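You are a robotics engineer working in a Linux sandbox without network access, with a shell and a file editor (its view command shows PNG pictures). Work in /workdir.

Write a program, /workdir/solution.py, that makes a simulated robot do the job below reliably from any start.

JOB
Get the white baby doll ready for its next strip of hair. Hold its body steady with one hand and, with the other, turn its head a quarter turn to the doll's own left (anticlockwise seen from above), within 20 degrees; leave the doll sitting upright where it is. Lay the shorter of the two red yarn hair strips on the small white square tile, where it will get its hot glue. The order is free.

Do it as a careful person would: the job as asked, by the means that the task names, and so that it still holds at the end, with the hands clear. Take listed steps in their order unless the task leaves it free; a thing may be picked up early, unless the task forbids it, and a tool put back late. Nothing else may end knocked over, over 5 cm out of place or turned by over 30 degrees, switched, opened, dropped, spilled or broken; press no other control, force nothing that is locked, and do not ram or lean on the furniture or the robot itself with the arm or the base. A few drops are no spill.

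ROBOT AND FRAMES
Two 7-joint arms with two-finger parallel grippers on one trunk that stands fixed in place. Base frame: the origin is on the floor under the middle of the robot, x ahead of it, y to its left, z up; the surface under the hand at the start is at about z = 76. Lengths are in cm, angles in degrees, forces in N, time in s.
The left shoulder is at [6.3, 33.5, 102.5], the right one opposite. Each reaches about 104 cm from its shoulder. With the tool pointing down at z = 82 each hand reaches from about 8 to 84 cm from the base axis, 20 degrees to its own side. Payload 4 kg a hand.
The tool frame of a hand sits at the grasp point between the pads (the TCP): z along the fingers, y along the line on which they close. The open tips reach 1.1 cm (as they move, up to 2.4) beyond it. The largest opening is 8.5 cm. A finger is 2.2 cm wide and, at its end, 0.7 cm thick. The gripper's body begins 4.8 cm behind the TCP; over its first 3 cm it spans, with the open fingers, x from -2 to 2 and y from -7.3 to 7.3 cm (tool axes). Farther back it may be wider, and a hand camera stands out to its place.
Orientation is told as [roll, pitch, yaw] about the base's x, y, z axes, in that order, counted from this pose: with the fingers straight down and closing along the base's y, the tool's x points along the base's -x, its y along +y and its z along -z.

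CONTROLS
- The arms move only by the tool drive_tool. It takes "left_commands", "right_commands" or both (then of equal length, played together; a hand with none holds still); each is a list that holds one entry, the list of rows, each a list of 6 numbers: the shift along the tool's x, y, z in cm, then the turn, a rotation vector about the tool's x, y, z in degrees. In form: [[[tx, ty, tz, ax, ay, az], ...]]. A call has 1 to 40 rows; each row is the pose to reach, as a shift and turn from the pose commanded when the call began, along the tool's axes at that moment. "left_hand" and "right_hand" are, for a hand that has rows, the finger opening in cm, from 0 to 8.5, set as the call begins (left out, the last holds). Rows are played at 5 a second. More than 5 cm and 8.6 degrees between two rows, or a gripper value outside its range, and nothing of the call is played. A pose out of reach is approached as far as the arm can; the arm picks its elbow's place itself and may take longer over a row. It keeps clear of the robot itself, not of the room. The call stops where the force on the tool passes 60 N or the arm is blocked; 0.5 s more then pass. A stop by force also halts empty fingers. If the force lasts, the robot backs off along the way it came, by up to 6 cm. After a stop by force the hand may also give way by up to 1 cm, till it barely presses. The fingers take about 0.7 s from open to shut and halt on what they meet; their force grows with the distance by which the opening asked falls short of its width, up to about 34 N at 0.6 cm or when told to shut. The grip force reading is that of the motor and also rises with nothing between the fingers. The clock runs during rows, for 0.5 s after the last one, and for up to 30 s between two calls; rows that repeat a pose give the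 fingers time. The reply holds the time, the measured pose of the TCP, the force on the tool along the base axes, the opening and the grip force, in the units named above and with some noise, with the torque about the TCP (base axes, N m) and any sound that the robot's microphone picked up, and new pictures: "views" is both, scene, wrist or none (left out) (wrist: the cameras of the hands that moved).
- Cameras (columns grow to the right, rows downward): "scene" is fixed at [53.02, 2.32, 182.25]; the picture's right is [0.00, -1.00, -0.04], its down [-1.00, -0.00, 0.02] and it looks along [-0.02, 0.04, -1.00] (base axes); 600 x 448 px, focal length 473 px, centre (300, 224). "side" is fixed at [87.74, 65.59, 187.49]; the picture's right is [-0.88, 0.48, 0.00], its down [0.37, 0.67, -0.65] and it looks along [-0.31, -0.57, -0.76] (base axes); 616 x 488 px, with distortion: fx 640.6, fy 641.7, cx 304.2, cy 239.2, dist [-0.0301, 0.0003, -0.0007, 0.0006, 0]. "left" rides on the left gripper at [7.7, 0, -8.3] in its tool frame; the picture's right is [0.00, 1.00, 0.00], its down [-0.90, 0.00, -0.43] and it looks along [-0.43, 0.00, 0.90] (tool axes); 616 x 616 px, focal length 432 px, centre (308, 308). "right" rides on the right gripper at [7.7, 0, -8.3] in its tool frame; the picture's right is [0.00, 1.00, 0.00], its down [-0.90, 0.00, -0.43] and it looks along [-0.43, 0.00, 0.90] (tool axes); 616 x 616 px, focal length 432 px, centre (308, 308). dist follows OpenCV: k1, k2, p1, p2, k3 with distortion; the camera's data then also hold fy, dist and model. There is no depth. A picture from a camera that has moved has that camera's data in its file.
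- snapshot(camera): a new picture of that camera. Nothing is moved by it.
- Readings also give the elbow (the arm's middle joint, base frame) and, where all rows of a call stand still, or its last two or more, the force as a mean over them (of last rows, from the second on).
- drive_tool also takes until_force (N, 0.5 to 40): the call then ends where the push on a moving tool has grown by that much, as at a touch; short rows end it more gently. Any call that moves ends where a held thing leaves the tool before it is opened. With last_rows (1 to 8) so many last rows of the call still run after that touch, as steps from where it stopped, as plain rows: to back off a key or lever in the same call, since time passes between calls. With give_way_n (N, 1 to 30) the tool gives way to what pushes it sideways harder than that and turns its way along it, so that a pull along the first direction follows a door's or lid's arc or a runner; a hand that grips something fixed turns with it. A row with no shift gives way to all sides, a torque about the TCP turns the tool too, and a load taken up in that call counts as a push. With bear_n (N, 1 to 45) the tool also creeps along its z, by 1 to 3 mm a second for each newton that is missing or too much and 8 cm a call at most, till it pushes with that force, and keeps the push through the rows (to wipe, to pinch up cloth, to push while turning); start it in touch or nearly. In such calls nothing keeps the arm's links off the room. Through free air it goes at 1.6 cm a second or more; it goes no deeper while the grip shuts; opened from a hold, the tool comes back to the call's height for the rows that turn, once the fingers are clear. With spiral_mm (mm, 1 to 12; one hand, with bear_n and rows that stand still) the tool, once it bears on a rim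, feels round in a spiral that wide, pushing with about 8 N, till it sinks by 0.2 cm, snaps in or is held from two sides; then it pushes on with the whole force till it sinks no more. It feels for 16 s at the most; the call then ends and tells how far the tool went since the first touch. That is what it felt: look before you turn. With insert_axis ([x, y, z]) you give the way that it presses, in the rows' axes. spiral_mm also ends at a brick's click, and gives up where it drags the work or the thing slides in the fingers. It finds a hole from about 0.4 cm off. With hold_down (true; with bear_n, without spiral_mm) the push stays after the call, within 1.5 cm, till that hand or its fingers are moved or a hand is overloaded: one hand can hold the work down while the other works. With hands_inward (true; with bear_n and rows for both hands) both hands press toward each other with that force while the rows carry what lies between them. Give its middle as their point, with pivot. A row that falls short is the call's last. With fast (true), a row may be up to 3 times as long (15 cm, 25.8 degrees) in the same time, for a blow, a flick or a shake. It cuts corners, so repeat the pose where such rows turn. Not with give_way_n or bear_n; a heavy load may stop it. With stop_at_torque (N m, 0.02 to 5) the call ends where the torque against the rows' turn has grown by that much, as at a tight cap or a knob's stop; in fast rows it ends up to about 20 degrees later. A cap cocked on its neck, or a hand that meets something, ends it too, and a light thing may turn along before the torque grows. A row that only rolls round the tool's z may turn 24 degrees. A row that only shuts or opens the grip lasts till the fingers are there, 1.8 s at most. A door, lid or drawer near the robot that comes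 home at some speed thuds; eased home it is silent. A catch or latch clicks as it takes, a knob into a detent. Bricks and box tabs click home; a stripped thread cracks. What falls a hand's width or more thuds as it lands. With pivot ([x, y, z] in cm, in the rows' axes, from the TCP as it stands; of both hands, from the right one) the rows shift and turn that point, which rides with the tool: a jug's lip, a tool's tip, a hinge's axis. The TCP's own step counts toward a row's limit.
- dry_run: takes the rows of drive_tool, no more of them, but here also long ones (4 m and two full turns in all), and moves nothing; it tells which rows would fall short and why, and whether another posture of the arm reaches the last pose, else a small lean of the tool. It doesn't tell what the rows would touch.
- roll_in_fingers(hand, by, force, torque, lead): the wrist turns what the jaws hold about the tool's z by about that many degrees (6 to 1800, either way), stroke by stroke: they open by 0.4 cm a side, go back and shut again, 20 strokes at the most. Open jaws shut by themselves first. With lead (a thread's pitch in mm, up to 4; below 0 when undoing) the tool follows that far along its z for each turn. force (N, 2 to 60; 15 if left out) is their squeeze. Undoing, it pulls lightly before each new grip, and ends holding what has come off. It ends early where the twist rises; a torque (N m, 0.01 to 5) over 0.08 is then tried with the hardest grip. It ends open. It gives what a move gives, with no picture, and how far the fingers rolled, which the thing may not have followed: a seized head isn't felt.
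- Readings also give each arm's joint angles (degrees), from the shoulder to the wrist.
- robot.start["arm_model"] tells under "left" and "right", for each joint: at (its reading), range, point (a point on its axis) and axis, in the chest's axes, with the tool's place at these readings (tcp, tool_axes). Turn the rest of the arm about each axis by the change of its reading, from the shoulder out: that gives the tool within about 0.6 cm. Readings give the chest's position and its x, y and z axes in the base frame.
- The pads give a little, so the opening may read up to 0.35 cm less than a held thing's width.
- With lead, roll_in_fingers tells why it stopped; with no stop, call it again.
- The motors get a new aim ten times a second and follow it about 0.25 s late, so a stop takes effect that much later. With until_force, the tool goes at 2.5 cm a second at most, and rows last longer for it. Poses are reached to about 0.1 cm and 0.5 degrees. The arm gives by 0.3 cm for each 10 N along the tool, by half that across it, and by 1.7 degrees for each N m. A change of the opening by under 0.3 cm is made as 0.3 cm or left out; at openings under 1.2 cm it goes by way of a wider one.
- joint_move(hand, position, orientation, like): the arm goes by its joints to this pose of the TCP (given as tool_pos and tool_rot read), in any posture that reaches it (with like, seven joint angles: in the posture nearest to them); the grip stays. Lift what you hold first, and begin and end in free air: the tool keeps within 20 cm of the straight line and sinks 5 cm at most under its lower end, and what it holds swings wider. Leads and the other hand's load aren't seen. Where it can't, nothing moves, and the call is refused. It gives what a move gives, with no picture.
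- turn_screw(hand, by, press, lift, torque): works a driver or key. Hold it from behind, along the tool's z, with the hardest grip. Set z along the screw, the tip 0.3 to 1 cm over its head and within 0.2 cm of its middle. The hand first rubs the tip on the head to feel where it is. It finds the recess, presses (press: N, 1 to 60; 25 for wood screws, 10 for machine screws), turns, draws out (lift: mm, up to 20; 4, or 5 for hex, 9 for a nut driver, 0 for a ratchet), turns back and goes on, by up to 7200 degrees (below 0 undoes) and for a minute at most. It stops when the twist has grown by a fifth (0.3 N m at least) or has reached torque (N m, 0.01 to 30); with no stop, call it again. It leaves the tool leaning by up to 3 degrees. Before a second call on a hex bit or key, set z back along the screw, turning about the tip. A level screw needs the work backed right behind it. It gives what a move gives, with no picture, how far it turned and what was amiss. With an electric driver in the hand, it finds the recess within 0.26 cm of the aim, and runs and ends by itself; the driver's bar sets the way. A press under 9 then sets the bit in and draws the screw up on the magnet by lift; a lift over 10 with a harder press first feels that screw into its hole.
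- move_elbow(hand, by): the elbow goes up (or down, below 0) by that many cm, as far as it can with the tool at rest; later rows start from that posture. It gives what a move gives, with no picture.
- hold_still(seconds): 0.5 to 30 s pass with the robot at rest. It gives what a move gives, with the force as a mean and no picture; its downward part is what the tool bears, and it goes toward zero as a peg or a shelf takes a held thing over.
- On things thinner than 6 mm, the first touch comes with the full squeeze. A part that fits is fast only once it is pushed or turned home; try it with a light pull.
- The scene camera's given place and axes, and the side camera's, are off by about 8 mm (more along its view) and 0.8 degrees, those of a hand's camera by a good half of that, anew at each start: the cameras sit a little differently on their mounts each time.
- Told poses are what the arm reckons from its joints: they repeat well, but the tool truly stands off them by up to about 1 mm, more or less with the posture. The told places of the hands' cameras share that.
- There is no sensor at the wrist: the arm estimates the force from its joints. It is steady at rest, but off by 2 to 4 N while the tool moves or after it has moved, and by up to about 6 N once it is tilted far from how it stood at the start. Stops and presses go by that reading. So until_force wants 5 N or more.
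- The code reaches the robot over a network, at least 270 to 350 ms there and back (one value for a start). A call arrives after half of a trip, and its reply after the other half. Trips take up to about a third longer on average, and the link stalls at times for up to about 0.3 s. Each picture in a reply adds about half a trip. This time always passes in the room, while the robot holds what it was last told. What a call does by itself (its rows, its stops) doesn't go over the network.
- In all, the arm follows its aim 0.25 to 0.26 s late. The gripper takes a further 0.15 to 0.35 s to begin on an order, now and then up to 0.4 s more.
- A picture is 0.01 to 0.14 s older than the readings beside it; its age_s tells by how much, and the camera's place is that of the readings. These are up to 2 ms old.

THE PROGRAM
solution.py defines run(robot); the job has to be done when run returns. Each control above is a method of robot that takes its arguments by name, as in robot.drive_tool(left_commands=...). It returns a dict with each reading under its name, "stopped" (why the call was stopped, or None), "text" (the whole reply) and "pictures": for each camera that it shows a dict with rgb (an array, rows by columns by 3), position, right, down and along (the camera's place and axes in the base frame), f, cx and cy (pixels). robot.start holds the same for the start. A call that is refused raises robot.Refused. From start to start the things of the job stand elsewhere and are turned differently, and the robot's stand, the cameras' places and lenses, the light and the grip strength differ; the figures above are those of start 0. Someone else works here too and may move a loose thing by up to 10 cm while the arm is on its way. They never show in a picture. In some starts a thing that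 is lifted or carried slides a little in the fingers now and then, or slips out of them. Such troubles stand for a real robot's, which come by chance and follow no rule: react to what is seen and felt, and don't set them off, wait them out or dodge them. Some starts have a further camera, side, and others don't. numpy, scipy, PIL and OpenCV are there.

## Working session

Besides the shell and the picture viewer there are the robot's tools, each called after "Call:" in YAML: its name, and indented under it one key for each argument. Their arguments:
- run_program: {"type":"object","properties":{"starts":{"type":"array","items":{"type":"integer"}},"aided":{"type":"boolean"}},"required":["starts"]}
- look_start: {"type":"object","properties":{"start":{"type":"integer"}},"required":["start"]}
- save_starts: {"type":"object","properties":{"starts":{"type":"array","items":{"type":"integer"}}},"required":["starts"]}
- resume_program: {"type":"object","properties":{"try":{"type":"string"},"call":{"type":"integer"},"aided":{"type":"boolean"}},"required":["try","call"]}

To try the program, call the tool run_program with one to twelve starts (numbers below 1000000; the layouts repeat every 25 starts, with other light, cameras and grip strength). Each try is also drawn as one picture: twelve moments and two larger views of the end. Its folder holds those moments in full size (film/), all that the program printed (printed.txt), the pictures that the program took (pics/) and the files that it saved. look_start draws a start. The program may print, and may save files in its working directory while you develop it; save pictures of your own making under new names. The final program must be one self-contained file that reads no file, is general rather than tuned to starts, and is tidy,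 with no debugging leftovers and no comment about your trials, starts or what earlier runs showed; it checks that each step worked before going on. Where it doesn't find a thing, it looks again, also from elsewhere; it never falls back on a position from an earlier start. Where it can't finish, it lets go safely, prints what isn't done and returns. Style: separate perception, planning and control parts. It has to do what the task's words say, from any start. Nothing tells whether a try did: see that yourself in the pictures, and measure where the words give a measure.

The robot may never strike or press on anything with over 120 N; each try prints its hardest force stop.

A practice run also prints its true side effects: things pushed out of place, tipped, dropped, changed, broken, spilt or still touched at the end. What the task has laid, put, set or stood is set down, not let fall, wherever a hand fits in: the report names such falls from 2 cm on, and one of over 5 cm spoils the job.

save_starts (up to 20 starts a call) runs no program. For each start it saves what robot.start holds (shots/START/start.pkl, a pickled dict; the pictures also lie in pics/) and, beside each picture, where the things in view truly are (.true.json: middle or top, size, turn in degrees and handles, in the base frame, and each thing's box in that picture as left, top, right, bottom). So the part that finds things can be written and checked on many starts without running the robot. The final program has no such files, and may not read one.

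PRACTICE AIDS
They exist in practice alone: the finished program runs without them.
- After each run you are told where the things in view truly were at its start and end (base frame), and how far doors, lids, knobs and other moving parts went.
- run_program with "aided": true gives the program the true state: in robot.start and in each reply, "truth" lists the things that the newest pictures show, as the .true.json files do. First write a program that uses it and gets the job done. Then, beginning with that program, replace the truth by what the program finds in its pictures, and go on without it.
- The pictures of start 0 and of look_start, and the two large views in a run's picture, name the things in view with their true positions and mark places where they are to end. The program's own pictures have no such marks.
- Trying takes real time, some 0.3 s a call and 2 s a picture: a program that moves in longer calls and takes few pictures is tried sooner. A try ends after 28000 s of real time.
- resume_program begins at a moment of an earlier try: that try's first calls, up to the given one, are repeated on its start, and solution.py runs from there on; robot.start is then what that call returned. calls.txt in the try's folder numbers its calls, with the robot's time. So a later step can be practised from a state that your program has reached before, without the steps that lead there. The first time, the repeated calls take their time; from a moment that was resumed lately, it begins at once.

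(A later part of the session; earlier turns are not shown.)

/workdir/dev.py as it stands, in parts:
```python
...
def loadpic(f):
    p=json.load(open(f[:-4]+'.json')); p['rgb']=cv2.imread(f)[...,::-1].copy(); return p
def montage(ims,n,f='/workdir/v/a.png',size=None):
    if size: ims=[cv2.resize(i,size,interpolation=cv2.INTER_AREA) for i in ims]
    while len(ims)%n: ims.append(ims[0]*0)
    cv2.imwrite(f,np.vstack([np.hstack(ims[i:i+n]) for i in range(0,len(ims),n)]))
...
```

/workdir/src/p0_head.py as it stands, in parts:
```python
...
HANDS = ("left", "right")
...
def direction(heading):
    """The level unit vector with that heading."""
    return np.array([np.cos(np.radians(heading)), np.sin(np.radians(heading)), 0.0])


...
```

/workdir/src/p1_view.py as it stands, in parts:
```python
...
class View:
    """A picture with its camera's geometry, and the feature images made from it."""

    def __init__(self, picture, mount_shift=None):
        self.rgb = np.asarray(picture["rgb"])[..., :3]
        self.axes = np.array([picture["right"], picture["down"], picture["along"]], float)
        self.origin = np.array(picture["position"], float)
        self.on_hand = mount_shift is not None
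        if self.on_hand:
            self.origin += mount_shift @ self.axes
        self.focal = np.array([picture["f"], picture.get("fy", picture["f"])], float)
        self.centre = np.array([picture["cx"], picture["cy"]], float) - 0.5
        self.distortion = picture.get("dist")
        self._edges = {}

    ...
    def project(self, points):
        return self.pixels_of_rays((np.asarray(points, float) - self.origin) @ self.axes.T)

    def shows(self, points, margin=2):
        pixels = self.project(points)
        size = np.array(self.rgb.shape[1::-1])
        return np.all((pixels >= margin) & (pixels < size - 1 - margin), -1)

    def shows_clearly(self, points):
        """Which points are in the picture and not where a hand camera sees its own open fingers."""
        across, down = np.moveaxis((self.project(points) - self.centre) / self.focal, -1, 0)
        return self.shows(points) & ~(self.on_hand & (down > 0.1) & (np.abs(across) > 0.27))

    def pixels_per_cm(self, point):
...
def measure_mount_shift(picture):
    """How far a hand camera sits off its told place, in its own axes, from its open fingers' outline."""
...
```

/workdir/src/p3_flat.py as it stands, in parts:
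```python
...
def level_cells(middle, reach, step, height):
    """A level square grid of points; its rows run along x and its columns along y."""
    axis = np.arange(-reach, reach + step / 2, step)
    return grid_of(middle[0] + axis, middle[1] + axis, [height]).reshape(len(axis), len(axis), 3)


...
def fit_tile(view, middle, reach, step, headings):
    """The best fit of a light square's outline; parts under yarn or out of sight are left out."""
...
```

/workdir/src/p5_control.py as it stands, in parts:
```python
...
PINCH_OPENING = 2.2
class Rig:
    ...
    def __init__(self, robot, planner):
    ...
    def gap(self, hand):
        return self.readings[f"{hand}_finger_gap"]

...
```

```bash
cd /workdir; cat src/p5_control.py src/p6_job.py
```

```text
# =============================================================================
# Control
# =============================================================================

FINGERS_DOWN = np.diag([-1.0, 1.0, -1.0])  # the tool axes from which the robot counts its angles
ROWS_PER_CALL = 40
PINCH_OPENING = 2.2


class Rig:
    """The robot's hands and cameras, in terms of poses and views."""

    def __init__(self, robot, planner):
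        self.robot = robot
        self.planner = planner
        self.readings = dict(robot.start)
        pictures = robot.start["pictures"]
        self.mount_shift = {hand: measure_mount_shift(pictures[hand]) for hand in HANDS}
        self.start_views = [View(picture, self.mount_shift.get(camera)) for camera, picture in pictures.items()]
        self.fixed_cameras = [camera for camera in pictures if camera not in HANDS]

    def call(self, control, **arguments):
        try:
            self.readings.update(control(**arguments))
        except self.robot.Refused as refusal:
            raise Trouble(f"the robot refused a call ({refusal})") from refusal

    def look(self, camera):
        self.call(self.robot.snapshot, camera=camera)
        return View(self.readings["pictures"][camera], self.mount_shift.get(camera))

    def pose(self, hand):
        turn = Rotation.from_euler("xyz", self.readings[f"{hand}_tool_rot"], degrees=True).as_matrix()
        return Pose(np.array(self.readings[f"{hand}_tool_pos"], float), turn @ FINGERS_DOWN)

    def gap(self, hand):
        return self.readings[f"{hand}_finger_gap"]

    def is_at(self, hand, pose):
        error = self.pose(hand).row_to(pose)
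        return np.linalg.norm(error[:3]) < 1.2 and np.linalg.norm(error[3:]) < 4

    # --- Moving ---

    def play(self, hand, rows, opening=None, **options):
        """One call of drive_tool; gives the reason if it was stopped."""
        options[f"{hand}_commands"] = [np.asarray(rows, float).tolist()]
        if opening is not None:
            options[f"{hand}_hand"] = opening
        self.call(self.robot.drive_tool, **options)
        NOTE("play", hand, len(rows), opening, self.readings)
        return self.readings["stopped"]

    def move(self, hand, *poses, step=4.0, turn=8.0, **options):
        """Go through the poses in straight lines."""
        steps = steps_along(hand, [self.pose(hand), *poses], step, turn)
        for first in range(0, len(steps), ROWS_PER_CALL):
            part = steps[first:first + ROWS_PER_CALL]
            stopped = self.play(hand, [self.pose(hand).row_to(pose) for pose in part], **options)
            if stopped or not self.is_at(hand, part[-1]):
                raise Trouble(f"the {hand} hand did not get where it was going ({stopped or 'it fell short'})")

    def rise(self, hand):
        """Draw a low hand back along its fingers, then up to the safe height."""
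        if self.pose(hand).position[2] < SAFE_Z - 0.5:
            back = self.pose(hand).drawn_back(7)
            self.move(hand, back, back.at_height(max(SAFE_Z, back.position[2])), step=2.5)

    def travel(self, hand, pose):
        """Take an empty hand to a pose at or above the safe height."""
        if not self.is_at(hand, pose):
            self.rise(hand)
            self.move(hand, pose)

    def travel_high(self, hand, pose):
        """Take an empty hand to a high pose, and its arm to the posture with the elbow up."""
        try:
            self.travel(hand, pose)
        except Trouble:
            if self.pose(hand).position[2] < HIGH_Z - 5:
                raise
        posture = self.planner.elbow_up(hand, pose)
        if self.is_at(hand, pose) and np.abs(self.readings[f"{hand}_joint angles"] - posture).max() < 25:
            return
        angles = Rotation.from_matrix(pose.axes @ FINGERS_DOWN).as_euler("xyz", degrees=True)
        try:
            self.call(self.robot.joint_move, hand=hand, position=pose.position.tolist(),
                      orientation=angles.tolist(), like=posture.tolist())
            NOTE("play", hand, "joints", posture.round(), self.readings)
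        except Trouble:
            if not self.is_at(hand, pose):
                raise

    def lower_to_touch(self, hand, depth):
        """Go down slowly till the fingers touch, by that depth at most; tells whether they did."""
        down = -UP @ self.pose(hand).axes
        drops = np.linspace(0, depth, min(int(depth / 0.2) + 2, ROWS_PER_CALL))[1:]
        return self.play(hand, [[*(down * drop), 0, 0, 0] for drop in drops], until_force=6) is not None

    # --- Gripping ---

    def set_fingers(self, hand, opening, **options):
        self.play(hand, np.zeros((8, 6)), opening, **options)

    def open_fingers(self, hand):
        if self.gap(hand) < FULL_OPENING - 0.3:
            self.set_fingers(hand, FULL_OPENING)

    def grasp(self, hand, width):
        """Shut gently on a thing of about that width, and check that it is between the fingers."""
        self.set_fingers(hand, width + 1.1)
        self.set_fingers(hand, 0.0)
        self.check_grasp(hand, width)

    def check_grasp(self, hand, width):
        if abs(self.gap(hand) - width) > 0.6:
            raise Trouble(f"the {hand} hand's fingers stand at {self.gap(hand):.1f} cm instead of {width} cm")

    def holds_yarn(self, hand):
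        return 0.06 < self.gap(hand) < 1.0

    def release_yarn(self, hand):
        """Set down any yarn in the fingers, let it go and take the hand up."""
        height = self.pose(hand).point(TIP_IN_TOOL)[2] - TILE_TOP
        if self.holds_yarn(hand) and height > 1.0:
            self.lower_to_touch(hand, height - 0.5)
        if self.gap(hand) < FULL_OPENING - 0.3:
            self.set_fingers(hand, max(PINCH_OPENING + 0.3, self.gap(hand) + 0.3))
        self.rise(hand)
        self.open_fingers(hand)


# =============================================================================
# The job
# =============================================================================

WORK_MIDDLE = np.array([62.0, 0.0, TABLE_Z])
WORK_REACH = 45.0
NEARBY = 14.0  # how far around its last place a thing is sought first
LOOKOUTS = ((0, 45), (-60, 35), (20, 52), (-20, 15))  # swing and lean of each
HIP_WIDTH = 5.4
HEAD_WIDTH = 5.6
QUARTER_TURN = 90.0
TRIES = 6


class Scout:
    """Moves the hands' cameras about to find things, and keeps where each was last seen."""

    def __init__(self, rig, planner):
        self.rig = rig
        self.planner = planner
        self.doll = self.best_find(find_doll, rig.start_views)
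        self.tile = self.best_find(find_tile, rig.start_views)
        self.strip = None
        self.length_limit = np.inf  # between the lengths of the two strips

    @staticmethod
    def best_find(find, views):
        finds = [find(view, WORK_MIDDLE, WORK_REACH) for view in views]
        return max(filter(None, finds), key=lambda found: found.score, default=None)

    def park(self, *hands):
        for hand in hands:
            self.rig.travel_high(hand, self.planner.lookout(hand))

    def lookout_views(self, hands):
        """A view for each of the hands, from one lookout after another."""
        for swing, lean in LOOKOUTS:
            for hand in hands:
                self.rig.travel_high(hand, self.planner.lookout(hand, swing, lean))
            yield [self.rig.look(hand) for hand in hands]

    def search(self, find, name, hands=HANDS):
        for views in self.lookout_views(hands):
            found = self.best_find(find, views + [self.rig.look(camera) for camera in self.rig.fixed_cameras])
            if found:
                return found
        raise Trouble(f"the {name} is nowhere to be seen")

    def search_shorter_strip(self):
        patches = {hand: [] for hand in HANDS}
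        for views in self.lookout_views(HANDS):
            for hand, view in zip(HANDS, views):
                patches[hand] += find_red_patches(view, WORK_MIDDLE + [15, 0, 0], WORK_REACH + 10)
            strips = lying_strips(patches["left"], patches["right"])
            NOTE("strips", *strips)
            if len(strips) >= 2:
                self.length_limit = (strips[0].length + strips[1].length) / 2
                return strips[0]
        raise Trouble("the two strips are not both to be seen")

    def look_closely(self, thing, find, search):
        """Find a thing anew from right above it, following it or searching for it if it has moved."""
        for _ in range(TRIES):
            thing = thing or search()
            hand = self.planner.nearer_first(thing.middle)[0]
            self.park(other_hand(hand))
            self.rig.travel(hand, self.planner.look_pose(hand, thing.middle))
            view = self.rig.look(hand)
            seen = find(view, thing.middle, NEARBY)
            NOTE("close", seen)
            if seen and level_distance(seen.middle, thing.middle) < 4:
                return seen, view
            thing = seen
        raise Trouble("what was seen from afar is not there from close by")

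    def locate_doll(self):
        self.doll, _ = self.look_closely(self.doll, find_doll, partial(self.search, find_doll, "doll"))

    def locate_tile(self):
        self.tile, _ = self.look_closely(self.tile, find_tile, partial(self.search, find_tile, "tile"))

    def locate_strip(self):
        """Also looks for the tile in the same view, where the strip may hide it."""
        def find(view, middle, reach):
            return find_strip(view, middle, reach, self.length_limit)

        self.strip, view = self.look_closely(self.strip, find, self.search_shorter_strip)
        if self.tile and level_distance(self.strip.middle, self.tile.middle) < TILE_SIDE:
            self.tile = find_tile(view, self.tile.middle, NEARBY) or self.tile

    def confirm_doll(self, camera):
        """Check that the doll still sits upright where the hands take it to be."""
        seen, expected = find_doll(self.rig.look(camera), self.doll.middle, NEARBY), self.doll
        NOTE("doll", seen)
        if seen is None:
            raise Trouble("the doll is not seen sitting upright")
        self.doll = seen
        if level_distance(seen.middle, expected.middle) > 1.0 or abs(wrap(seen.heading - expected.heading)) > 15:
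            raise Trouble("the doll has moved")


class HeadTurning:
    name = "turning the doll's head"

    def __init__(self, rig, planner, scout):
        self.rig, self.planner, self.scout = rig, planner, scout
        self.turn = 0.0  # of the head so far

    def attempt(self):
        self.scout.locate_doll()
        plan = self.planner.plan_doll(self.scout.doll)
        self.scout.park(plan.turner)
        try:
            self.hold_body(plan)
            self.turn_head(plan)
            self.let_go_and_check(plan)
        finally:
            for hand in (plan.turner, plan.holder):
                self.rig.open_fingers(hand)
                self.rig.rise(hand)

    def hold_body(self, plan):
        rig, scout = self.rig, self.scout
        rig.travel_high(plan.holder, plan.behind(scout.doll, 12, HIGH_Z - TABLE_Z))
        rig.travel(plan.turner, plan.over_head(scout.doll, self.turn))
        scout.confirm_doll(plan.turner)
        rig.move(plan.holder, plan.behind(scout.doll, 11, 10), plan.off_hips(scout.doll), step=2.5)
        scout.confirm_doll(plan.turner)
        rig.move(plan.holder, plan.on_hips(scout.doll), step=0.5, until_force=12)
        scout.confirm_doll(plan.turner)
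        rig.grasp(plan.holder, HIP_WIDTH)
        scout.confirm_doll(plan.turner)

    def turn_head(self, plan):
        rig, doll = self.rig, self.scout.doll
        rig.move(plan.turner, plan.on_head(doll, self.turn), step=0.8)
        rig.grasp(plan.turner, HEAD_WIDTH)
        start = rig.pose(plan.turner)
        missing = QUARTER_TURN - self.turn
        angles = np.linspace(0, missing, int(abs(missing) / 4) + 2)[1:]
        stopped = rig.play(plan.turner, [start.row_to(start.turned(doll.middle, angle)) for angle in angles])
        self.turn += Rotation.from_matrix(rig.pose(plan.turner).axes @ start.axes.T).as_rotvec(degrees=True)[2]
        rig.check_grasp(plan.turner, HEAD_WIDTH)
        rig.check_grasp(plan.holder, HIP_WIDTH)
        if stopped or abs(self.turn - QUARTER_TURN) > 8:
            raise Trouble("the hand did not get all the way round")

    def let_go_and_check(self, plan):
        """See that the doll sits by itself, and how far its ear has come round."""
        rig, scout = self.rig, self.scout
        rig.open_fingers(plan.turner)
        rig.move(plan.turner, plan.over_head(scout.doll, self.turn), step=1.5)
        rig.open_fingers(plan.holder)
        for swing in (0, -25, 25):
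            rig.move(plan.holder, plan.off_hips(scout.doll).turned(scout.doll.middle, swing), step=1.5)
            scout.confirm_doll(plan.turner)
            seen = measure_head_turn(rig.look(plan.holder), scout.doll)
            NOTE("head turn", seen, self.turn)
            if seen is not None:
                self.turn = seen
                break
        else:
            print("The doll's ear is not to be seen, so the head's turn is known from the wrist alone.")
        if abs(self.turn - QUARTER_TURN) > 12:
            raise Trouble(f"the head stands at {self.turn:.0f} degrees")


class StripLaying:
    name = "laying the shorter strip on the tile"

    def __init__(self, rig, planner, scout):
        self.rig, self.planner, self.scout = rig, planner, scout
        self.open_area = 0.0  # that the strip covers when it lies open
        self.end = 1  # by which to take it next
        self.layings = 0

    def attempt(self):
        scout = self.scout
        if self.layings == 0:
            scout.locate_tile()
        scout.locate_strip()
        self.open_area = max(self.open_area, scout.strip.area)
        pinch = self.planner.plan_pinch(scout.strip, scout.tile, scout.doll, self.end)
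        NOTE("pinch", pinch.hand, pinch.place, pinch.toward, pinch.lean, pinch.end, pinch.hang)
        scout.park(other_hand(pinch.hand))
        try:
            self.pick(pinch)
            self.rig.move(pinch.hand, *self.carry(pinch), step=0.8)
            self.layings += 1
        finally:
            scout.strip = scout.strip.moved_to(self.rig.pose(pinch.hand).point(TIP_IN_TOOL))
            self.rig.release_yarn(pinch.hand)
        self.check()

    def pick(self, pinch):
        rig, hand = self.rig, pinch.hand
        hover = pinch.over_strip(HOVER)
        rig.travel(hand, hover.drawn_back(8).at_height(SAFE_Z))
        rig.move(hand, hover.drawn_back(5), hover, step=2.5)
        if not lies_as_before(rig.look(hand), pinch.strip):
            raise Trouble("the strip has moved")
        self.end = -self.end
        rig.set_fingers(hand, PINCH_OPENING)
        rig.move(hand, pinch.over_strip(2.0), step=1.0)
        if not rig.lower_to_touch(hand, 3.0):
            raise Trouble("the fingers did not get down to the strip")
        rig.set_fingers(hand, 0.0, bear_n=8)
        if rig.holds_yarn(hand):
            rig.move(hand, pinch.lifted(), step=1.0, opening=0.0)
        if not rig.holds_yarn(hand):
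            raise Trouble("the fingers have not got the strip")

    def carry(self, pinch):
        """Bring the strip to where its laying begins, see that the tile is there, and give the rest of the way."""
        rig, scout, hand = self.rig, self.scout, pinch.hand
        for _ in range(TRIES):
            expected = scout.tile
            way = self.planner.plan_laying(pinch, expected, scout.doll)
            if way is None:
                raise Trouble("this hand can't lay the strip where the tile is")
            rig.move(hand, *self.planner.plan_carry(pinch, rig.pose(hand), way[0], scout.doll), step=2.0, turn=5.0)
            if not rig.holds_yarn(hand):
                raise Trouble("the strip has slipped from the fingers")
            seen = find_tile(rig.look(hand), expected.middle, NEARBY)
            scout.tile = seen or scout.search(find_tile, "tile", [other_hand(hand)])
            if seen and level_distance(seen.middle, expected.middle) < 0.7:
                return way[1:]
        raise Trouble("the tile does not stay in place")

    def check(self):
        """The strip has to lie about the tile's middle; a folded one is laid anew a few times."""
        self.scout.locate_strip()
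        strip, tile = self.scout.strip, self.scout.tile
        NOTE("laid", strip.middle - tile.middle, strip.area / self.open_area, tile.covers(strip.cells).mean())
        if level_distance(strip.middle, tile.middle) > 1.8:
            raise Trouble("the strip lies off the tile's middle")
        if strip.area < 0.75 * self.open_area and self.layings < 4:
            raise Trouble("the strip lies folded")


def succeeds(name, attempt):
    """Try a part of the job, anew after any trouble; tells whether it got done."""
    for _ in range(TRIES):
        try:
            attempt()
            return True
        except Trouble as trouble:
            print(f"While {name}: {trouble}.")
    print(f"Not done: {name}.")
    return False


def run(robot):
    planner = Planner(robot.start)
    rig = Rig(robot, planner)
    scout = Scout(rig, planner)
    head, strip = HeadTurning(rig, planner, scout), StripLaying(rig, planner, scout)
    outcomes = [succeeds(head.name, head.attempt),
                succeeds(strip.name, strip.attempt),
                succeeds("taking the hands clear", partial(scout.park, *HANDS))]
    if all(outcomes):
        print("Done: the head is turned and the shorter strip lies on the tile.")
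```

```bash
cd /workdir; cat dev.py; ls runs; ls runs/012*; ls runs/012*/pics | grep png; cat runs/012*/notes.txt | cut -c1-200 | sed -n '40,200p'
```

```text
import glob,pickle,json,os,time
exec(''.join(open(f).read() for f in sorted(glob.glob('/workdir/src/p*.py'))))
np.set_printoptions(precision=2,suppress=True,linewidth=170)
def load(s): return pickle.load(open(f'/workdir/shots/{s}/start.pkl','rb'))
def truth(s):
    T={}
    for f in glob.glob(f'/workdir/shots/{s}/pics/*.true.json'):
        for t in json.load(open(f))['things']: T[t['name']]=t
    return T
def loadpic(f):
    p=json.load(open(f[:-4]+'.json')); p['rgb']=cv2.imread(f)[...,::-1].copy(); return p
def montage(ims,n,f='/workdir/v/a.png',size=None):
    if size: ims=[cv2.resize(i,size,interpolation=cv2.INTER_AREA) for i in ims]
    while len(ims)%n: ims.append(ims[0]*0)
    cv2.imwrite(f,np.vstack([np.hstack(ims[i:i+n]) for i in range(0,len(ims),n)]))
DS=[4,31,39,1,7,14,9,13]
def dataset(s):
    L=pickle.load(open(f'/workdir/runs/008_start{s}/log.pkl','rb'))
    st=L[-1][2]
    ms={h:measure_mount_shift(st['pictures'][h]) for h in HANDS}
    return st,ms,[(n,h,View(p,ms[h]),t) for n,h,p,t in L[:-1]]

def NOTE(*a): pass
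003_start0
004_start0
005_start0
006_start0
007_start0
008_start1
008_start13
008_start14
008_start31
008_start39
008_start4
008_start7
008_start9
009_start0
010_start39
011_start101
011_start102
011_start103
011_start104
011_start105
011_start106
012_start103
calls.txt
film
film.png
notes.txt
pics
printed.txt
solution.py
000_left.png
000_right.png
000_scene.png
000_side.png
005_right.png
013_right.png
019_right.png
025_right.png
028_right.png
030_right.png
034_right.png
047_right.png
048_left.png
053_right.png
060_right.png
062_right.png
065_right.png
068_right.png
080_right.png
081_left.png
087_right.png
089_left.png
090_right.png
093_right.png
096_right.png
113_right.png
115_right.png
117_left.png
119_right.png
121_right.png
125_left.png
134_left.png
135_right.png
136_scene.png
137_side.png
139_left.png
140_right.png
141_scene.png
142_side.png
144_left.png
145_right.png
146_scene.png
147_side.png
149_left.png
150_right.png
151_scene.png
152_side.png
154_left.png
155_right.png
156_scene.png
157_side.png
159_left.png
160_right.png
161_scene.png
162_side.png
170_right.png
173_left.png
178_right.png
186_right.png
187_left.png
188_scene.png
189_side.png
191_right.png
192_left.png
193_scene.png
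194_side.png
196_left.png
197_scene.png
198_side.png
200_right.png
202_right.png
204_left.png
205_scene.png
206_side.png
208_right.png
209_left.png
210_scene.png
211_side.png
213_left.png
214_scene.png
215_side.png
217_right.png
225_right.png
227_right.png
230_right.png
238_right.png
239_left.png
240_scene.png
241_side.png
243_right.png
245_right.png
251_right.png
253_right.png
257_right.png
264_right.png
266_right.png
268_right.png
269_left.png
270_scene.png
271_side.png
273_left.png
274_scene.png
275_side.png
277_right.png
279_left.png
280_scene.png
281_side.png
283_right.png
284_left.png
285_scene.png
286_side.png
288_left.png
289_scene.png
290_side.png
292_right.png
294_left.png
295_scene.png
296_side.png
302_right.png
305_right.png
313_right.png
314_left.png
315_scene.png
316_side.png
318_right.png
320_right.png
321_left.png
322_scene.png
323_side.png
325_right.png
327_right.png
328_left.png
329_scene.png
330_side.png
332_right.png
play left 7 None [44.83, -20.2, 92.92] q [  74   51   -7   85   81   67 -130] F [-1.1, 1.6, -0.7] gap 8.52 0 t 105 None
play left 15 None [57.95, 29.99, 118.17] q [  9   2  23  96 -38  51  58] F [-3.0, 1.5, -0.8] gap 8.52 0.1 t 110 None
play right 3 None [54.81, -21.33, 92.97] q [  2  27 -16  96  10  48  -8] F [-1.4, 0.9, 1.3] gap 8.52 0.1 t 112 None
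close Doll([ 59.1 -20.2] h0 s0.55)
play right 7 None [58.13, -29.88, 117.96] q [-36   4 -25  94 -33  49  53] F [-2.1, -1.5, 0.3] gap 8.52 0.1 t 116 None
play right joints [-13.   3.   0.  96. -37.  51.  57.] [57.95, -30.02, 118.01] q [-18   3  -6  95 -36  50  56] F [-0.6, -1.3, -0.1] gap 8.52 0.1 t 119 None
play left 14 None [46.83, -20.23, 104.11] q [  75   41   -1   79   73   66 -113] F [-3.1, 0.7, -1.0] gap 8.52 0 t 124 None
play right 8 None [59.19, -20.09, 95.85] q [14 36  2 72 -1 72  4] F [-1.5, 2.0, 0.9] gap 8.52 0 t 126 None
doll Doll([ 59.15 -20.15] h-1 s0.50)
play left 11 None [51.21, -20.01, 80.54] q [  74   64    5   82   87   53 -142] F [-1.7, 1.3, -1.2] gap 8.52 0.1 t 130 None
doll Doll([ 59.05 -20.2 ] h-3 s0.48)
play left 13 None [57.25, -20.14, 78.31] q [  69   68    7   77   91   48 -140] F [-2.9, 2.6, -0.9] gap 8.52 0 t 134 None
doll Doll([ 59.1 -20.2] h-3 s0.49)
play left 8 6.5 [57.24, -20.16, 78.36] q [  69   68    7   77   91   48 -140] F [-2.9, 2.5, -0.9] gap 6.53 0 t 138 None
play left 8 0 [57.25, -20.19, 78.42] q [  69   68    7   77   91   48 -140] F [-2.6, 3.1, 1.4] gap 5.4 27.6 t 141 None
doll Doll([ 59.2 -20.3] h-3 s0.48)
play right 11 None [59.18, -20.28, 87.23] q [15 41  3 79 -2 60  1] F [-0.3, -0.3, 0.9] gap 8.52 0 t 145 None
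play right 8 6.7 [59.18, -20.3, 87.26] q [15 41  3 80 -2 60  2] F [-0.1, -0.4, 1.1] gap 6.72 0.1 t 148 None
play right 8 0 [59.18, -20.18, 87.34] q [15 41  2 79 -2 60  1] F [-1.5, 2.2, 2.8] gap 5.59 28.2 t 151 None
play right 8 None [59.15, -20.22, 87.33] q [11 41 -5 79  3 60 24] F [-2.4, 4.3, 3.3] gap 5.59 28.1 t 153 None
play right 8 8.5 [59.13, -20.2, 87.34] q [11 41 -4 79  3 60 24] F [-1.1, 0.2, 0.7] gap 8.52 0.1 t 157 None
play right 6 None [59.2, -20.4, 95.73] q [10 36 -6 72  4 72 27] F [0.1, 0.1, 0.9] gap 8.52 0 t 159 None
play left 8 8.5 [57.29, -20.14, 78.34] q [  69   68    7   77   91   47 -140] F [-2.5, 2.7, -1.2] gap 8.52 0 t 162 None
play left 5 None [51.15, -19.92, 80.57] q [  74   64    6   84   89   52 -143] F [-2.6, 2.2, -0.6] gap 8.52 0 t 164 None
doll Doll([ 59.35 -20.35] h-4 s0.49)
ear 176 0.0506 0.00696
head turn 89.6 88.6
play left 7 None [44.9, -19.57, 92.91] q [  79   48    2   90   80   59 -132] F [-1.3, 2.6, -0.7] gap 8.52 0 t 167 None
play left 15 None [57.96, 30.03, 118.01] q [ 21   3  36  96 -40  52  59] F [-1.5, 1.6, -1.3] gap 8.52 0.1 t 173 None
play left joints [-12.   3.   0.  96. -36.  50.  56.] [58.01, 30.02, 118.0] q [-11   3   2  95 -37  51  57] F [-1.8, 2.2, -1.3] gap 8.52 0.1 t 176 None
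play right 6 None [41.59, -4.66, 92.84] q [ 33  21  -8 105   5  44  -4] F [-1.1, 0.0, 0.6] gap 8.52 0.1 t 178 None
tile Tile([45.06 -2.18] h0 s0.91)
close Tile([45.06 -2.18] h0 s0.91)
play right 10 None [58.12, -30.25, 117.88] q [ -7   4   6  95 -38  52  58] F [-1.2, -1.3, 0.3] gap 8.52 0.1 t 181 None
strips Strip([80.69 -6.33] A54 L10.7 h73 True) Strip([107.64 -22.08] A82 L19.4 h89 True)
play right 10 None [74.07, -8.64, 93.13] q [ 26  48  14  58 -12  55   7] F [0.0, 0.1, 1.4] gap 8.52 0 t 185 None
close Strip([80.79 -6.25] A55 L10.7 h73 True)
pinch right [80.89 -3.33 76.3 ] -2.42 20 1 8.35
play right 4 None [78.35, -3.27, 92.94] q [ 30  63  22  28 -12  73 -24] F [0.3, 0.6, 1.3] gap 8.52 0.1 t 187 None
play right 6 None [81.12, -3.35, 82.53] q [ 29  72  22  25 -13  66 -24] F [0.7, -1.3, 0.2] gap 8.52 0.1 t 189 None
as before 43.5 1
play right 8 2.2 [81.11, -3.33, 82.57] q [ 29  72  22  25 -13  66 -24] F [0.8, -0.8, 0.7] gap 2.16 0.1 t 193 None
play right 3 None [81.17, -3.38, 80.52] q [ 29  73  22  27 -13  63 -24] F [-0.3, -0.7, 1.2] gap 2.16 0 t 195 None
play right 16 None [81.25, -3.31, 78.8] q [ 29  74  21  27 -12  62 -25] F [0.1, -0.3, 1.4] gap 2.16 0.1 t 198 stopped in row 14 (right hand): the force on the tool changed by as much as was asked; the
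play right 8 0 [81.63, -3.32, 78.77] q [ 29  74  21  27 -12  61 -25] F [-0.4, -0.9, 8.2] gap 0.31 4.1 t 206 None
play right 11 0 [80.97, -6.29, 87.66] q [ 27  68  20  25 -12  71 -22] F [-0.5, -0.6, 1.1] gap 0.29 2.7 t 209 None
play right 5 None [71.91, -5.99, 87.89] q [ 29  51  13  60 -10  52  -1] F [0.9, 0.2, -0.1] gap 0.29 2.9 t 211 None
play right 8 3 [71.93, -5.98, 87.86] q [ 29  52  13  60 -10  52  -1] F [0.0, -0.4, -0.4] gap 3 0 t 213 None
play right 8 0 [71.93, -5.97, 87.86] q [ 29  52  13  60 -10  52  -1] F [0.0, -0.4, -0.3] gap 0 22.5 t 216 None
play right 12 None [50.99, -5.39, 88.54] q [ 17  30 -11 103 -11  31  43] F [-2.0, 0.7, -0.3] gap 0 22 t 220 None
play right 8 2.5 [51.01, -5.38, 88.54] q [ 17  30 -11 103 -11  31  43] F [-2.1, 0.7, -0.2] gap 2.47 0.1 t 223 None
play right 4 None [49.78, -7.45, 95.16] q [ 15  22 -11 101 -11  41  43] F [-0.4, 1.3, 1.0] gap 2.47 0.1 t 224 None
play right 8 8.5 [49.79, -7.44, 95.14] q [ 15  22 -11 101 -11  41  43] F [-0.4, 1.3, 1.1] gap 8.52 0.1 t 227 None
play right 5 None [41.71, -4.81, 92.98] q [ 38  20   0 106   0  44   0] F [-0.8, 0.4, -0.1] gap 8.52 0 t 229 None
tile Tile([45.1  -2.14] h0 s0.91)
close Tile([45.1  -2.14] h0 s0.91)
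play right 2 None [47.3, -7.76, 92.94] q [ 32  24   2 100  -2  46   2] F [-1.1, -0.5, 0.8] gap 8.52 0 t 231 None
close None
play right 9 None [58.04, -29.95, 118.15] q [ -3   3  10  95 -37  51  57] F [-0.5, -0.9, 0.6] gap 8.52 0 t 234 None
strips Strip([70.61 -7.15] A34 L9.0 h-140 True) Strip([107.67 -22.13] A83 L19.6 h89 True)
play right 9 None [66.66, -8.66, 93.01] q [ 28  45  14  62 -11  64   6] F [-0.7, -0.6, 0.2] gap 8.52 0.1 t 238 None
close Strip([71.11 -6.67] A33 L8.9 h-143 True)
pinch left [69.21 -8.15 76.3 ] -53.5 20 -1 6.16
play right 9 None [58.0, -30.19, 117.93] q [ -5   3   9  95 -38  52  58] F [-2.1, -1.0, -0.7] gap 8.52 0 t 241 None
play left 12 None [67.72, -6.27, 93.08] q [28 51 -3 51 -6 60 27] F [-1.2, 0.2, 0.8] gap 8.52 0 t 244 None
play left 5 None [69.29, -8.26, 82.54] q [28 60 -4 52 -6 50 27] F [-2.3, 0.8, -0.4] gap 8.52 0 t 246 None
as before 28.6 1
play left 8 2.2 [69.37, -8.24, 82.52] q [28 60 -4 51 -6 50 27] F [-2.5, 0.6, -0.8] gap 2.23 0.1 t 250 None
play left 2 None [69.3, -8.41, 80.48] q [28 62 -4 52 -6 48 28] F [-1.6, 0.8, -0.2] gap 2.23 0.1 t 251 None
play left 16 None [69.4, -8.4, 78.92] q [28 63 -4 53 -6 46 28] F [-1.3, 0.4, 0.8] gap 2.23 0.2 t 254 stopped in row 13 (left hand): the force on the tool changed by as much as was asked; the commanded
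play left 8 0 [69.54, -8.61, 78.91] q [29 63 -4 52 -6 46 27] F [-2.0, 3.0, 7.3] gap 0.19 27.9 t 258 None
play left 8 0 [71.21, -6.85, 85.57] q [26 61 -4 45 -6 56 28] F [-0.5, 0.8, -1.1] gap 0.19 27.5 t 260 None
play left 12 None [48.55, 0.97, 86.3] q [ 34  31  -2 106  -6  23  15] F [-2.0, 0.0, -1.3] gap 0.19 27.5 t 263 None
tile Tile([40.7 -2.1] h2 s0.54)
tile Tile([65.06 17.16] h-40 s0.54)
tile Tile([45.74 -2.46] h2 s0.87)
tile Tile([44.06 -2.64] h0 s0.91)
play left 2 None [47.63, 0.41, 86.3] q [ 36  31  -1 107  -6  23  14] F [-0.2, 0.8, -1.4] gap 0.19 28.1 t 269 None
tile Tile([39.96 -2.6 ] h14 s0.50)
tile Tile([65.24 17.16] h-42 s0.53)
tile Tile([45.74 -2.4 ] h-2 s0.68)
tile Tile([44.06 -2.64] h0 s0.90)
play left 2 None [47.65, 0.4, 86.32] q [ 35  30  -1 108  -6  22  14] F [-1.3, 1.3, -2.2] gap 0.19 27.8 t 274 None
tile Tile([39.72 -2.48] h10 s0.50)
tile Tile([65.06 17.16] h-40 s0.53)
tile Tile([45.68 -2.34] h2 s0.68)
tile Tile([44.06 -2.64] h0 s0.90)
play left 2 None [47.54, 0.51, 86.31] q [ 35  30  -2 108  -6  22  14] F [-1.4, 1.9, -1.8] gap 0.19 28.1 t 280 None
tile Tile([39.78 -2.48] h10 s0.51)
tile Tile([65.06 17.16] h-40 s0.53)
tile Tile([45.68 -2.28] h0 s0.64)
tile Tile([44.06 -2.64] h0 s0.90)
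play left 2 None [47.55, 0.51, 86.3] q [ 35  30  -1 107  -6  23  14] F [-1.6, 2.3, -1.8] gap 0.19 27.8 t 285 None
tile Tile([39.96 -2.6 ] h14 s0.50)
tile Tile([65.24 17.16] h-42 s0.53)
tile Tile([45.74 -2.4 ] h-2 s0.66)
tile Tile([44.06 -2.64] h0 s0.90)
play left 2 None [47.63, 0.41, 86.29] q [ 35  31  -1 107  -6  23  14] F [-1.0, 2.1, -1.6] gap 0.19 28.1 t 290 None
tile Tile([39.84 -2.6 ] h14 s0.51)
tile Tile([65.12 17.16] h-40 s0.53)
tile Tile([45.68 -2.4 ] h0 s0.66)
tile Tile([44.06 -2.64] h0 s0.90)
play left 34 None [47.68, 0.29, 79.74] q [ 34  38  -3 110  -6  12  15] F [-1.2, 0.9, 1.5] gap 0.19 27.7 t 302 None
play left 8 2.5 [47.62, 0.38, 79.62] q [ 34  38  -3 110  -6  12  15] F [-0.5, 1.2, -0.2] gap 2.52 0.6 t 305 None
play left 6 None [45.9, 2.1, 92.98] q [ 34  22  -2 107  -5  32  13] F [-0.9, 1.8, -0.4] gap 2.52 0.1 t 307 None
play left 8 8.5 [45.91, 2.09, 93.02] q [ 34  22  -2 107  -5  32  13] F [-1.1, 1.8, 0.0] gap 8.52 0.1 t 310 None
play left 10 None [57.92, 29.96, 118.06] q [ -4   3  10  96 -38  51  58] F [-3.3, 1.8, -1.6] gap 8.52 0.1 t 313 None
play right 10 None [40.72, -5.25, 92.97] q [ 32  20  -9 107   5  44  -4] F [0.3, 0.1, 0.9] gap 8.52 0.1 t 316 None
tile Tile([45.12 -2.18] h0 s0.92)
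close Tile([45.12 -2.18] h0 s0.92)
play right 10 None [57.97, -30.03, 117.96] q [ -6   3   7  96 -37  50  57] F [-1.3, -1.7, 0.6] gap 8.52 0 t 320 None
play left 10 None [44.32, 3.12, 93.0] q [ 37  24  -1 100   1  47   0] F [-1.3, 2.0, -0.1] gap 8.52 0 t 323 None
close Strip([48.96  2.52] A24 L5.6 h-160 True)
tile Tile([44.74 -2.02] h2 s0.89)
pinch right [47.44  1.99 76.3 ] 110 20 1 4.57
play left 10 None [57.96, 30.17, 117.92] q [ -2   3  11  96 -38  52  58] F [-3.7, 0.6, -1.9] gap 8.52 0.1 t 326 None
play right 17 None [48.2, -0.38, 93.12] q [ 17  35 -14  84 -14  59  88] F [-2.6, 0.9, -0.1] gap 8.52 0.1 t 331 None
play right 5 None [47.32, 2.17, 82.52] q [ 20  45 -15  90 -13  44  89] F [-1.6, 1.2, 0.7] gap 8.52 0.1 t 333 None
as before 22.5 0.996
play right 8 2.2 [47.3, 2.17, 82.57] q [ 20  44 -15  90 -13  44  89] F [-1.2, 1.3, 0.8] gap 2.16 0.1 t 337 None
play right 3 None [47.4, 2.25, 80.57] q [ 20  46 -15  90 -13  42  89] F [-0.8, 1.3, 0.8] gap 2.16 0.1 t 338 None
play right 16 None [47.48, 2.25, 79.2] q [ 21  48 -14  90 -14  40  90] F [-2.2, 0.9, 1.2] gap 2.16 0.4 t 341 stopped in row 10 (right hand): the force on the tool changed by as much as was asked; the 
play right 8 0 [47.51, 2.48, 79.07] q [ 21  48 -14  90 -14  40  90] F [-2.2, -1.7, 8.4] gap 0.29 27.9 t 344 None
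play right 6 0 [48.7, 2.75, 84.15] q [ 21  44 -14  86 -13  48  88] F [-1.1, 1.7, 0.1] gap 0.29 28.1 t 347 None
play right 18 None [47.63, -4.31, 84.65] q [ 35  30   6 113 -26  19  39] F [-1.0, -0.2, 1.1] gap 0.29 28.1 t 351 None
tile Tile([40.46 -1.38] h-20 s0.38)
tile Tile([60.56  6.24] h-32 s0.37)
tile Tile([24.02 -2.34] h10 s0.39)
tile Tile([44.06 -2.94] h-2 s0.63)
play right 2 None [46.72, -5.38, 84.75] q [ 38  29   8 115 -26  18  36] F [-2.0, -0.5, -0.1] gap 0.29 28 t 356 None
tile Tile([40.08 -1.94] h-14 s0.52)
tile Tile([60.56  6.36] h-32 s0.36)
tile Tile([21.62 -2.4 ] h4 s0.36)
tile Tile([ 71.06 -40.38] h-4 s0.40)
play left 13 None [57.98, 29.99, 118.0] q [-14  32   4  48 -38 106  97] F [-2.0, 0.7, -1.3] gap 8.52 0.1 t 364 None
tile Tile([44.48 -1.92] h-4 s0.90)
tile Tile([21.62 -2.76] h10 s0.34)
tile Tile([ 71.06 -40.38] h-4 s0.40)
play right 2 None [47.08, -4.49, 84.71] q [ 40  30  10 114 -26  19  33] F [-0.9, -0.7, 0.7] gap 0.29 27.9 t 368 None
tile Tile([45.12 -2.6 ] h0 s0.57)
play right 2 None [47.86, -5.04, 84.62] q [ 35  30   6 113 -26  19  38] F [-1.8, 0.1, 0.8] gap 0.29 27.7 t 370 None
tile Tile([41.08 -1.96] h-14 s0.53)
play left 13 None [57.98, 30.06, 118.04] q [ -4   3  10  95 -38  52  58] F [-2.1, 0.0, -1.6] gap 8.52 0 t 374 None
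tile Tile([61.16  6.6 ] h-36 s0.39)
tile Tile([24.08 -2.52] h4 s0.38)
tile Tile([44.06 -2.88] h0 s0.58)
play right 2 None [46.79, -5.3, 84.68] q [ 36  29   6 115 -26  18  38] F [-0.9, -0.3, -0.1] gap 0.29 27.9 t 379 None
tile Tile([40.2  -2.18] h-8 s0.55)
tile Tile([61.16  6.72] h-38 s0.40)
tile Tile([22.4 -3.3] h10 s0.38)
tile Tile([ 71.06 -40.38] h-4 s0.40)
play left 13 None [58.02, 29.94, 117.99] q [-14  32   5  48 -38 107  97] F [-1.6, 0.2, -1.0] gap 8.52 0 t 386 None
tile Tile([44.48 -1.92] h-4 s0.89)
tile Tile([22.28 -3.3 ] h10 s0.39)
tile Tile([ 71.06 -40.38] h-4 s0.40)
play right 2 None [47.06, -4.42, 84.72] q [ 40  30  10 114 -26  19  32] F [-2.3, 0.8, 0.1] gap 0.29 27.8 t 391 None
tile Tile([45.12 -2.6 ] h0 s0.56)
play right 26 None [47.14, -4.46, 79.7] q [ 35  36   3 116 -28   9  35] F [-1.9, 0.2, 3.5] gap 0.29 27.4 t 398 None
play right 8 2.5 [47.11, -4.49, 79.61] q [ 35  36   3 116 -28   9  35] F [-2.1, 0.1, 0.9] gap 2.47 0 t 401 None
play right 6 None [45.19, -5.97, 92.91] q [ 48  19  20 113 -19  31  26] F [-1.4, 1.6, 0.0] gap 2.47 0 t 404 None
play right 8 8.5 [45.27, -5.94, 92.96] q [ 48  19  20 113 -19  31  26] F [-0.7, 1.4, 0.6] gap 8.52 0.1 t 407 None
```

```bash
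cd /workdir; cat > m1.py <<'E'
from dev import *
import sys
d=sys.argv[1]; n=int(sys.argv[2])
ims=[]
for f in sys.argv[3:]:
    i=cv2.resize(cv2.imread(f'{d}/pics/{f}.png'),(460,460),interpolation=cv2.INTER_AREA); cv2.putText(i,f,(5,20),0,0.6,(0,0,255),2); ims.append(i)
montage(ims,n)
E
python3 m1.py runs/012_start103 3 121_right 125_left 134_left 173_left 186_right 200_right 217_right 230_right 238_right
```

```text
(no output)
```

View /workdir/v/a.png

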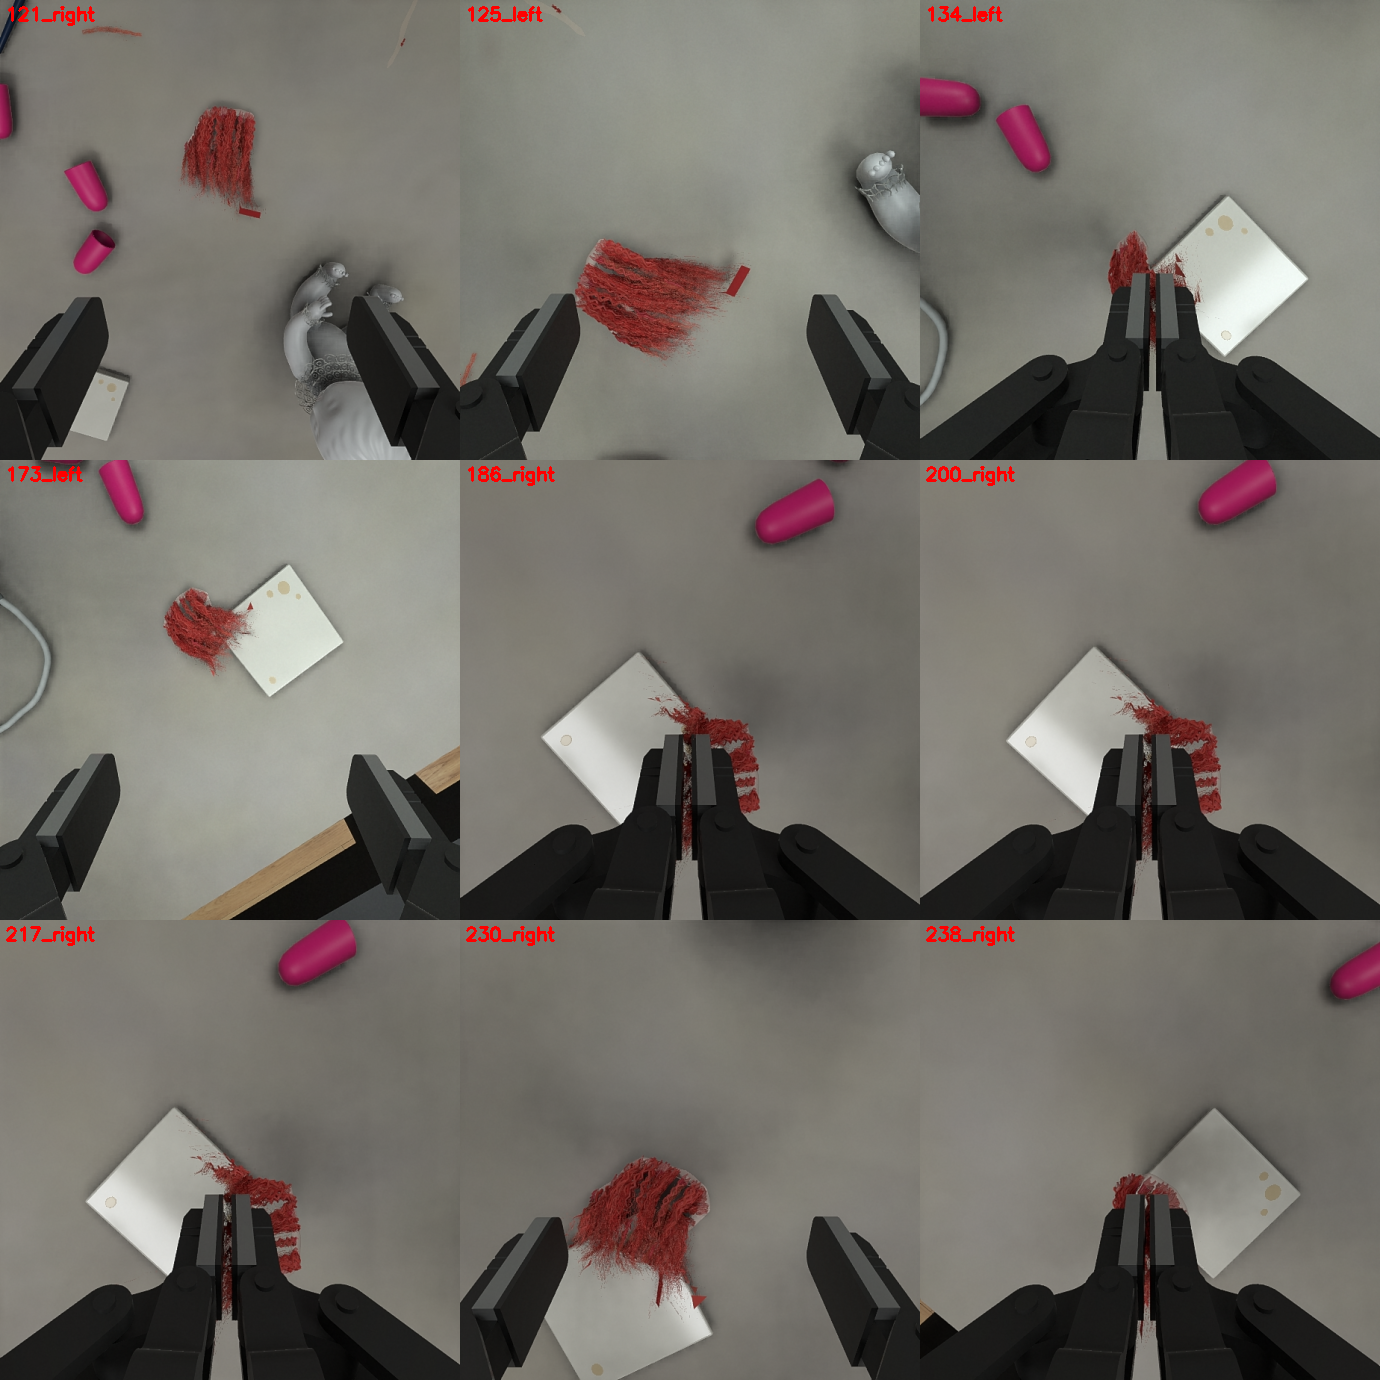

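```bash
cd /workdir; python3 - <<'E'
import re
p='src/p1_view.py'; s=open(p).read()
s=s.replace('''    def __init__(self, picture, mount_shift=None):
''','''    def __init__(self, picture, mount_shift=None, fingers_shut=False):
''')
s=s.replace('''        self.on_hand = mount_shift is not None
''','''        self.on_hand = mount_shift is not None
        self.fingers_shut = fingers_shut
''')
s=s.replace('''        """Which points are in the picture and not where a hand camera sees its own open fingers."""
        across, down = np.moveaxis((self.project(points) - self.centre) / self.focal, -1, 0)
        return self.shows(points) & ~(self.on_hand & (down > 0.1) & (np.abs(across) > 0.27))
''','''        """Which points are in the picture and not where a hand camera sees its own fingers."""
        across, down = np.moveaxis((self.project(points) - self.centre) / self.focal, -1, 0)
        fingers = (np.abs(across) < 0.17) | (down > 0.33) if self.fingers_shut else np.abs(across) > 0.27
        return self.shows(points) & ~(self.on_hand & (down > 0.1) & fingers)
''')
open(p,'w').write(s)
p='src/p5_control.py'; s=open(p).read()
s=s.replace('''        return View(self.readings["pictures"][camera], self.mount_shift.get(camera))
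''','''        shut = camera in HANDS and self.gap(camera) < PINCH_OPENING
        return View(self.readings["pictures"][camera], self.mount_shift.get(camera), shut)
''')
open(p,'w').write(s)
E
cat > t11.py <<'E'
from dev import *
d='runs/012_start103/pics/'
ms={h:measure_mount_shift(loadpic(d+f'000_{h}.png')) for h in HANDS}
ims=[]
for f in '134_left 139_left 144_left 186_right 191_right 200_right 202_right 208_right 217_right 238_right 243_right 245_right 266_right 268_right 277_right 313_right 318_right 320_right 325_right 332_right'.split():
    p=loadpic(d+f+'.png'); h=f[4:]
    v=View(p,ms[h],True)
    t=fit_tile(v,np.array([45,-2,76.]),14,0.3,np.arange(0,90,6)); t=fit_tile(v,t.middle,0.6,0.12,t.heading+np.arange(-4,5,2))
    print(f,t)
    im=v.rgb[...,::-1].copy()
    c=v.project([t.middle+5.3*direction(t.heading+45+90*k) for k in range(4)])
    cv2.polylines(im,[c.astype(np.int32)],True,(0,255,0),2)
    g=level_cells(t.middle,25,0.5,76.6).reshape(-1,3); g=g[v.shows(g)&~v.shows_clearly(g)]
    for q in v.project(g): cv2.circle(im,tuple(q.astype(int)),1,(255,128,0),-1)
    cv2.putText(im,f'{f} {t.score:.2f}',(5,30),0,1,(0,0,255),2); ims.append(im)
montage(ims,5,size=(280,280))
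E
python3 t11.py
```

```text
134_left Tile(middle=array([44.86, -1.96, 76.6 ]), heading=0.0, score=0.7384318113327026)
139_left Tile(middle=array([44.86, -1.96, 76.6 ]), heading=0.0, score=0.7404013872146606)
144_left Tile(middle=array([44.86, -1.96, 76.6 ]), heading=0.0, score=0.7415406703948975)
186_right Tile(middle=array([45.16, -2.44, 76.6 ]), heading=-2.0, score=0.7420699000358582)
191_right Tile(middle=array([45.16, -2.56, 76.6 ]), heading=-2.0, score=0.7413939833641052)
200_right Tile(middle=array([45.16, -2.56, 76.6 ]), heading=-2.0, score=0.7424414157867432)
202_right Tile(middle=array([45.16, -2.56, 76.6 ]), heading=-2.0, score=0.739700436592102)
208_right Tile(middle=array([45.16, -2.56, 76.6 ]), heading=-2.0, score=0.7403544187545776)
217_right Tile(middle=array([45.16, -2.56, 76.6 ]), heading=-2.0, score=0.7417920827865601)
238_right Tile(middle=array([44.98, -1.96, 76.6 ]), heading=-2.0, score=0.7379980087280273)
243_right Tile(middle=array([44.98, -1.96, 76.6 ]), heading=-2.0, score=0.8439114093780518)
245_right Tile(middle=array([44.86, -1.96, 76.6 ]), heading=-2.0, score=0.7386611700057983)
266_right Tile(middle=array([44.98, -1.96, 76.6 ]), heading=-2.0, score=0.8764379024505615)
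268_right Tile(middle=array([45.04, -2.14, 76.6 ]), heading=0.0, score=0.741003155708313)
277_right Tile(middle=array([45.04, -2.14, 76.6 ]), heading=0.0, score=0.7424263954162598)
313_right Tile(middle=array([44.86, -1.48, 76.6 ]), heading=4.0, score=0.6952523589134216)
318_right Tile(middle=array([44.86, -1.42, 76.6 ]), heading=4.0, score=0.7942060232162476)
320_right Tile(middle=array([44.86, -1.48, 76.6 ]), heading=4.0, score=0.7037029266357422)
325_right Tile(middle=array([44.74, -1.42, 76.6 ]), heading=4.0, score=0.7848696708679199)
332_right Tile(middle=array([44.74, -1.42, 76.6 ]), heading=4.0, score=0.7651021480560303)
```

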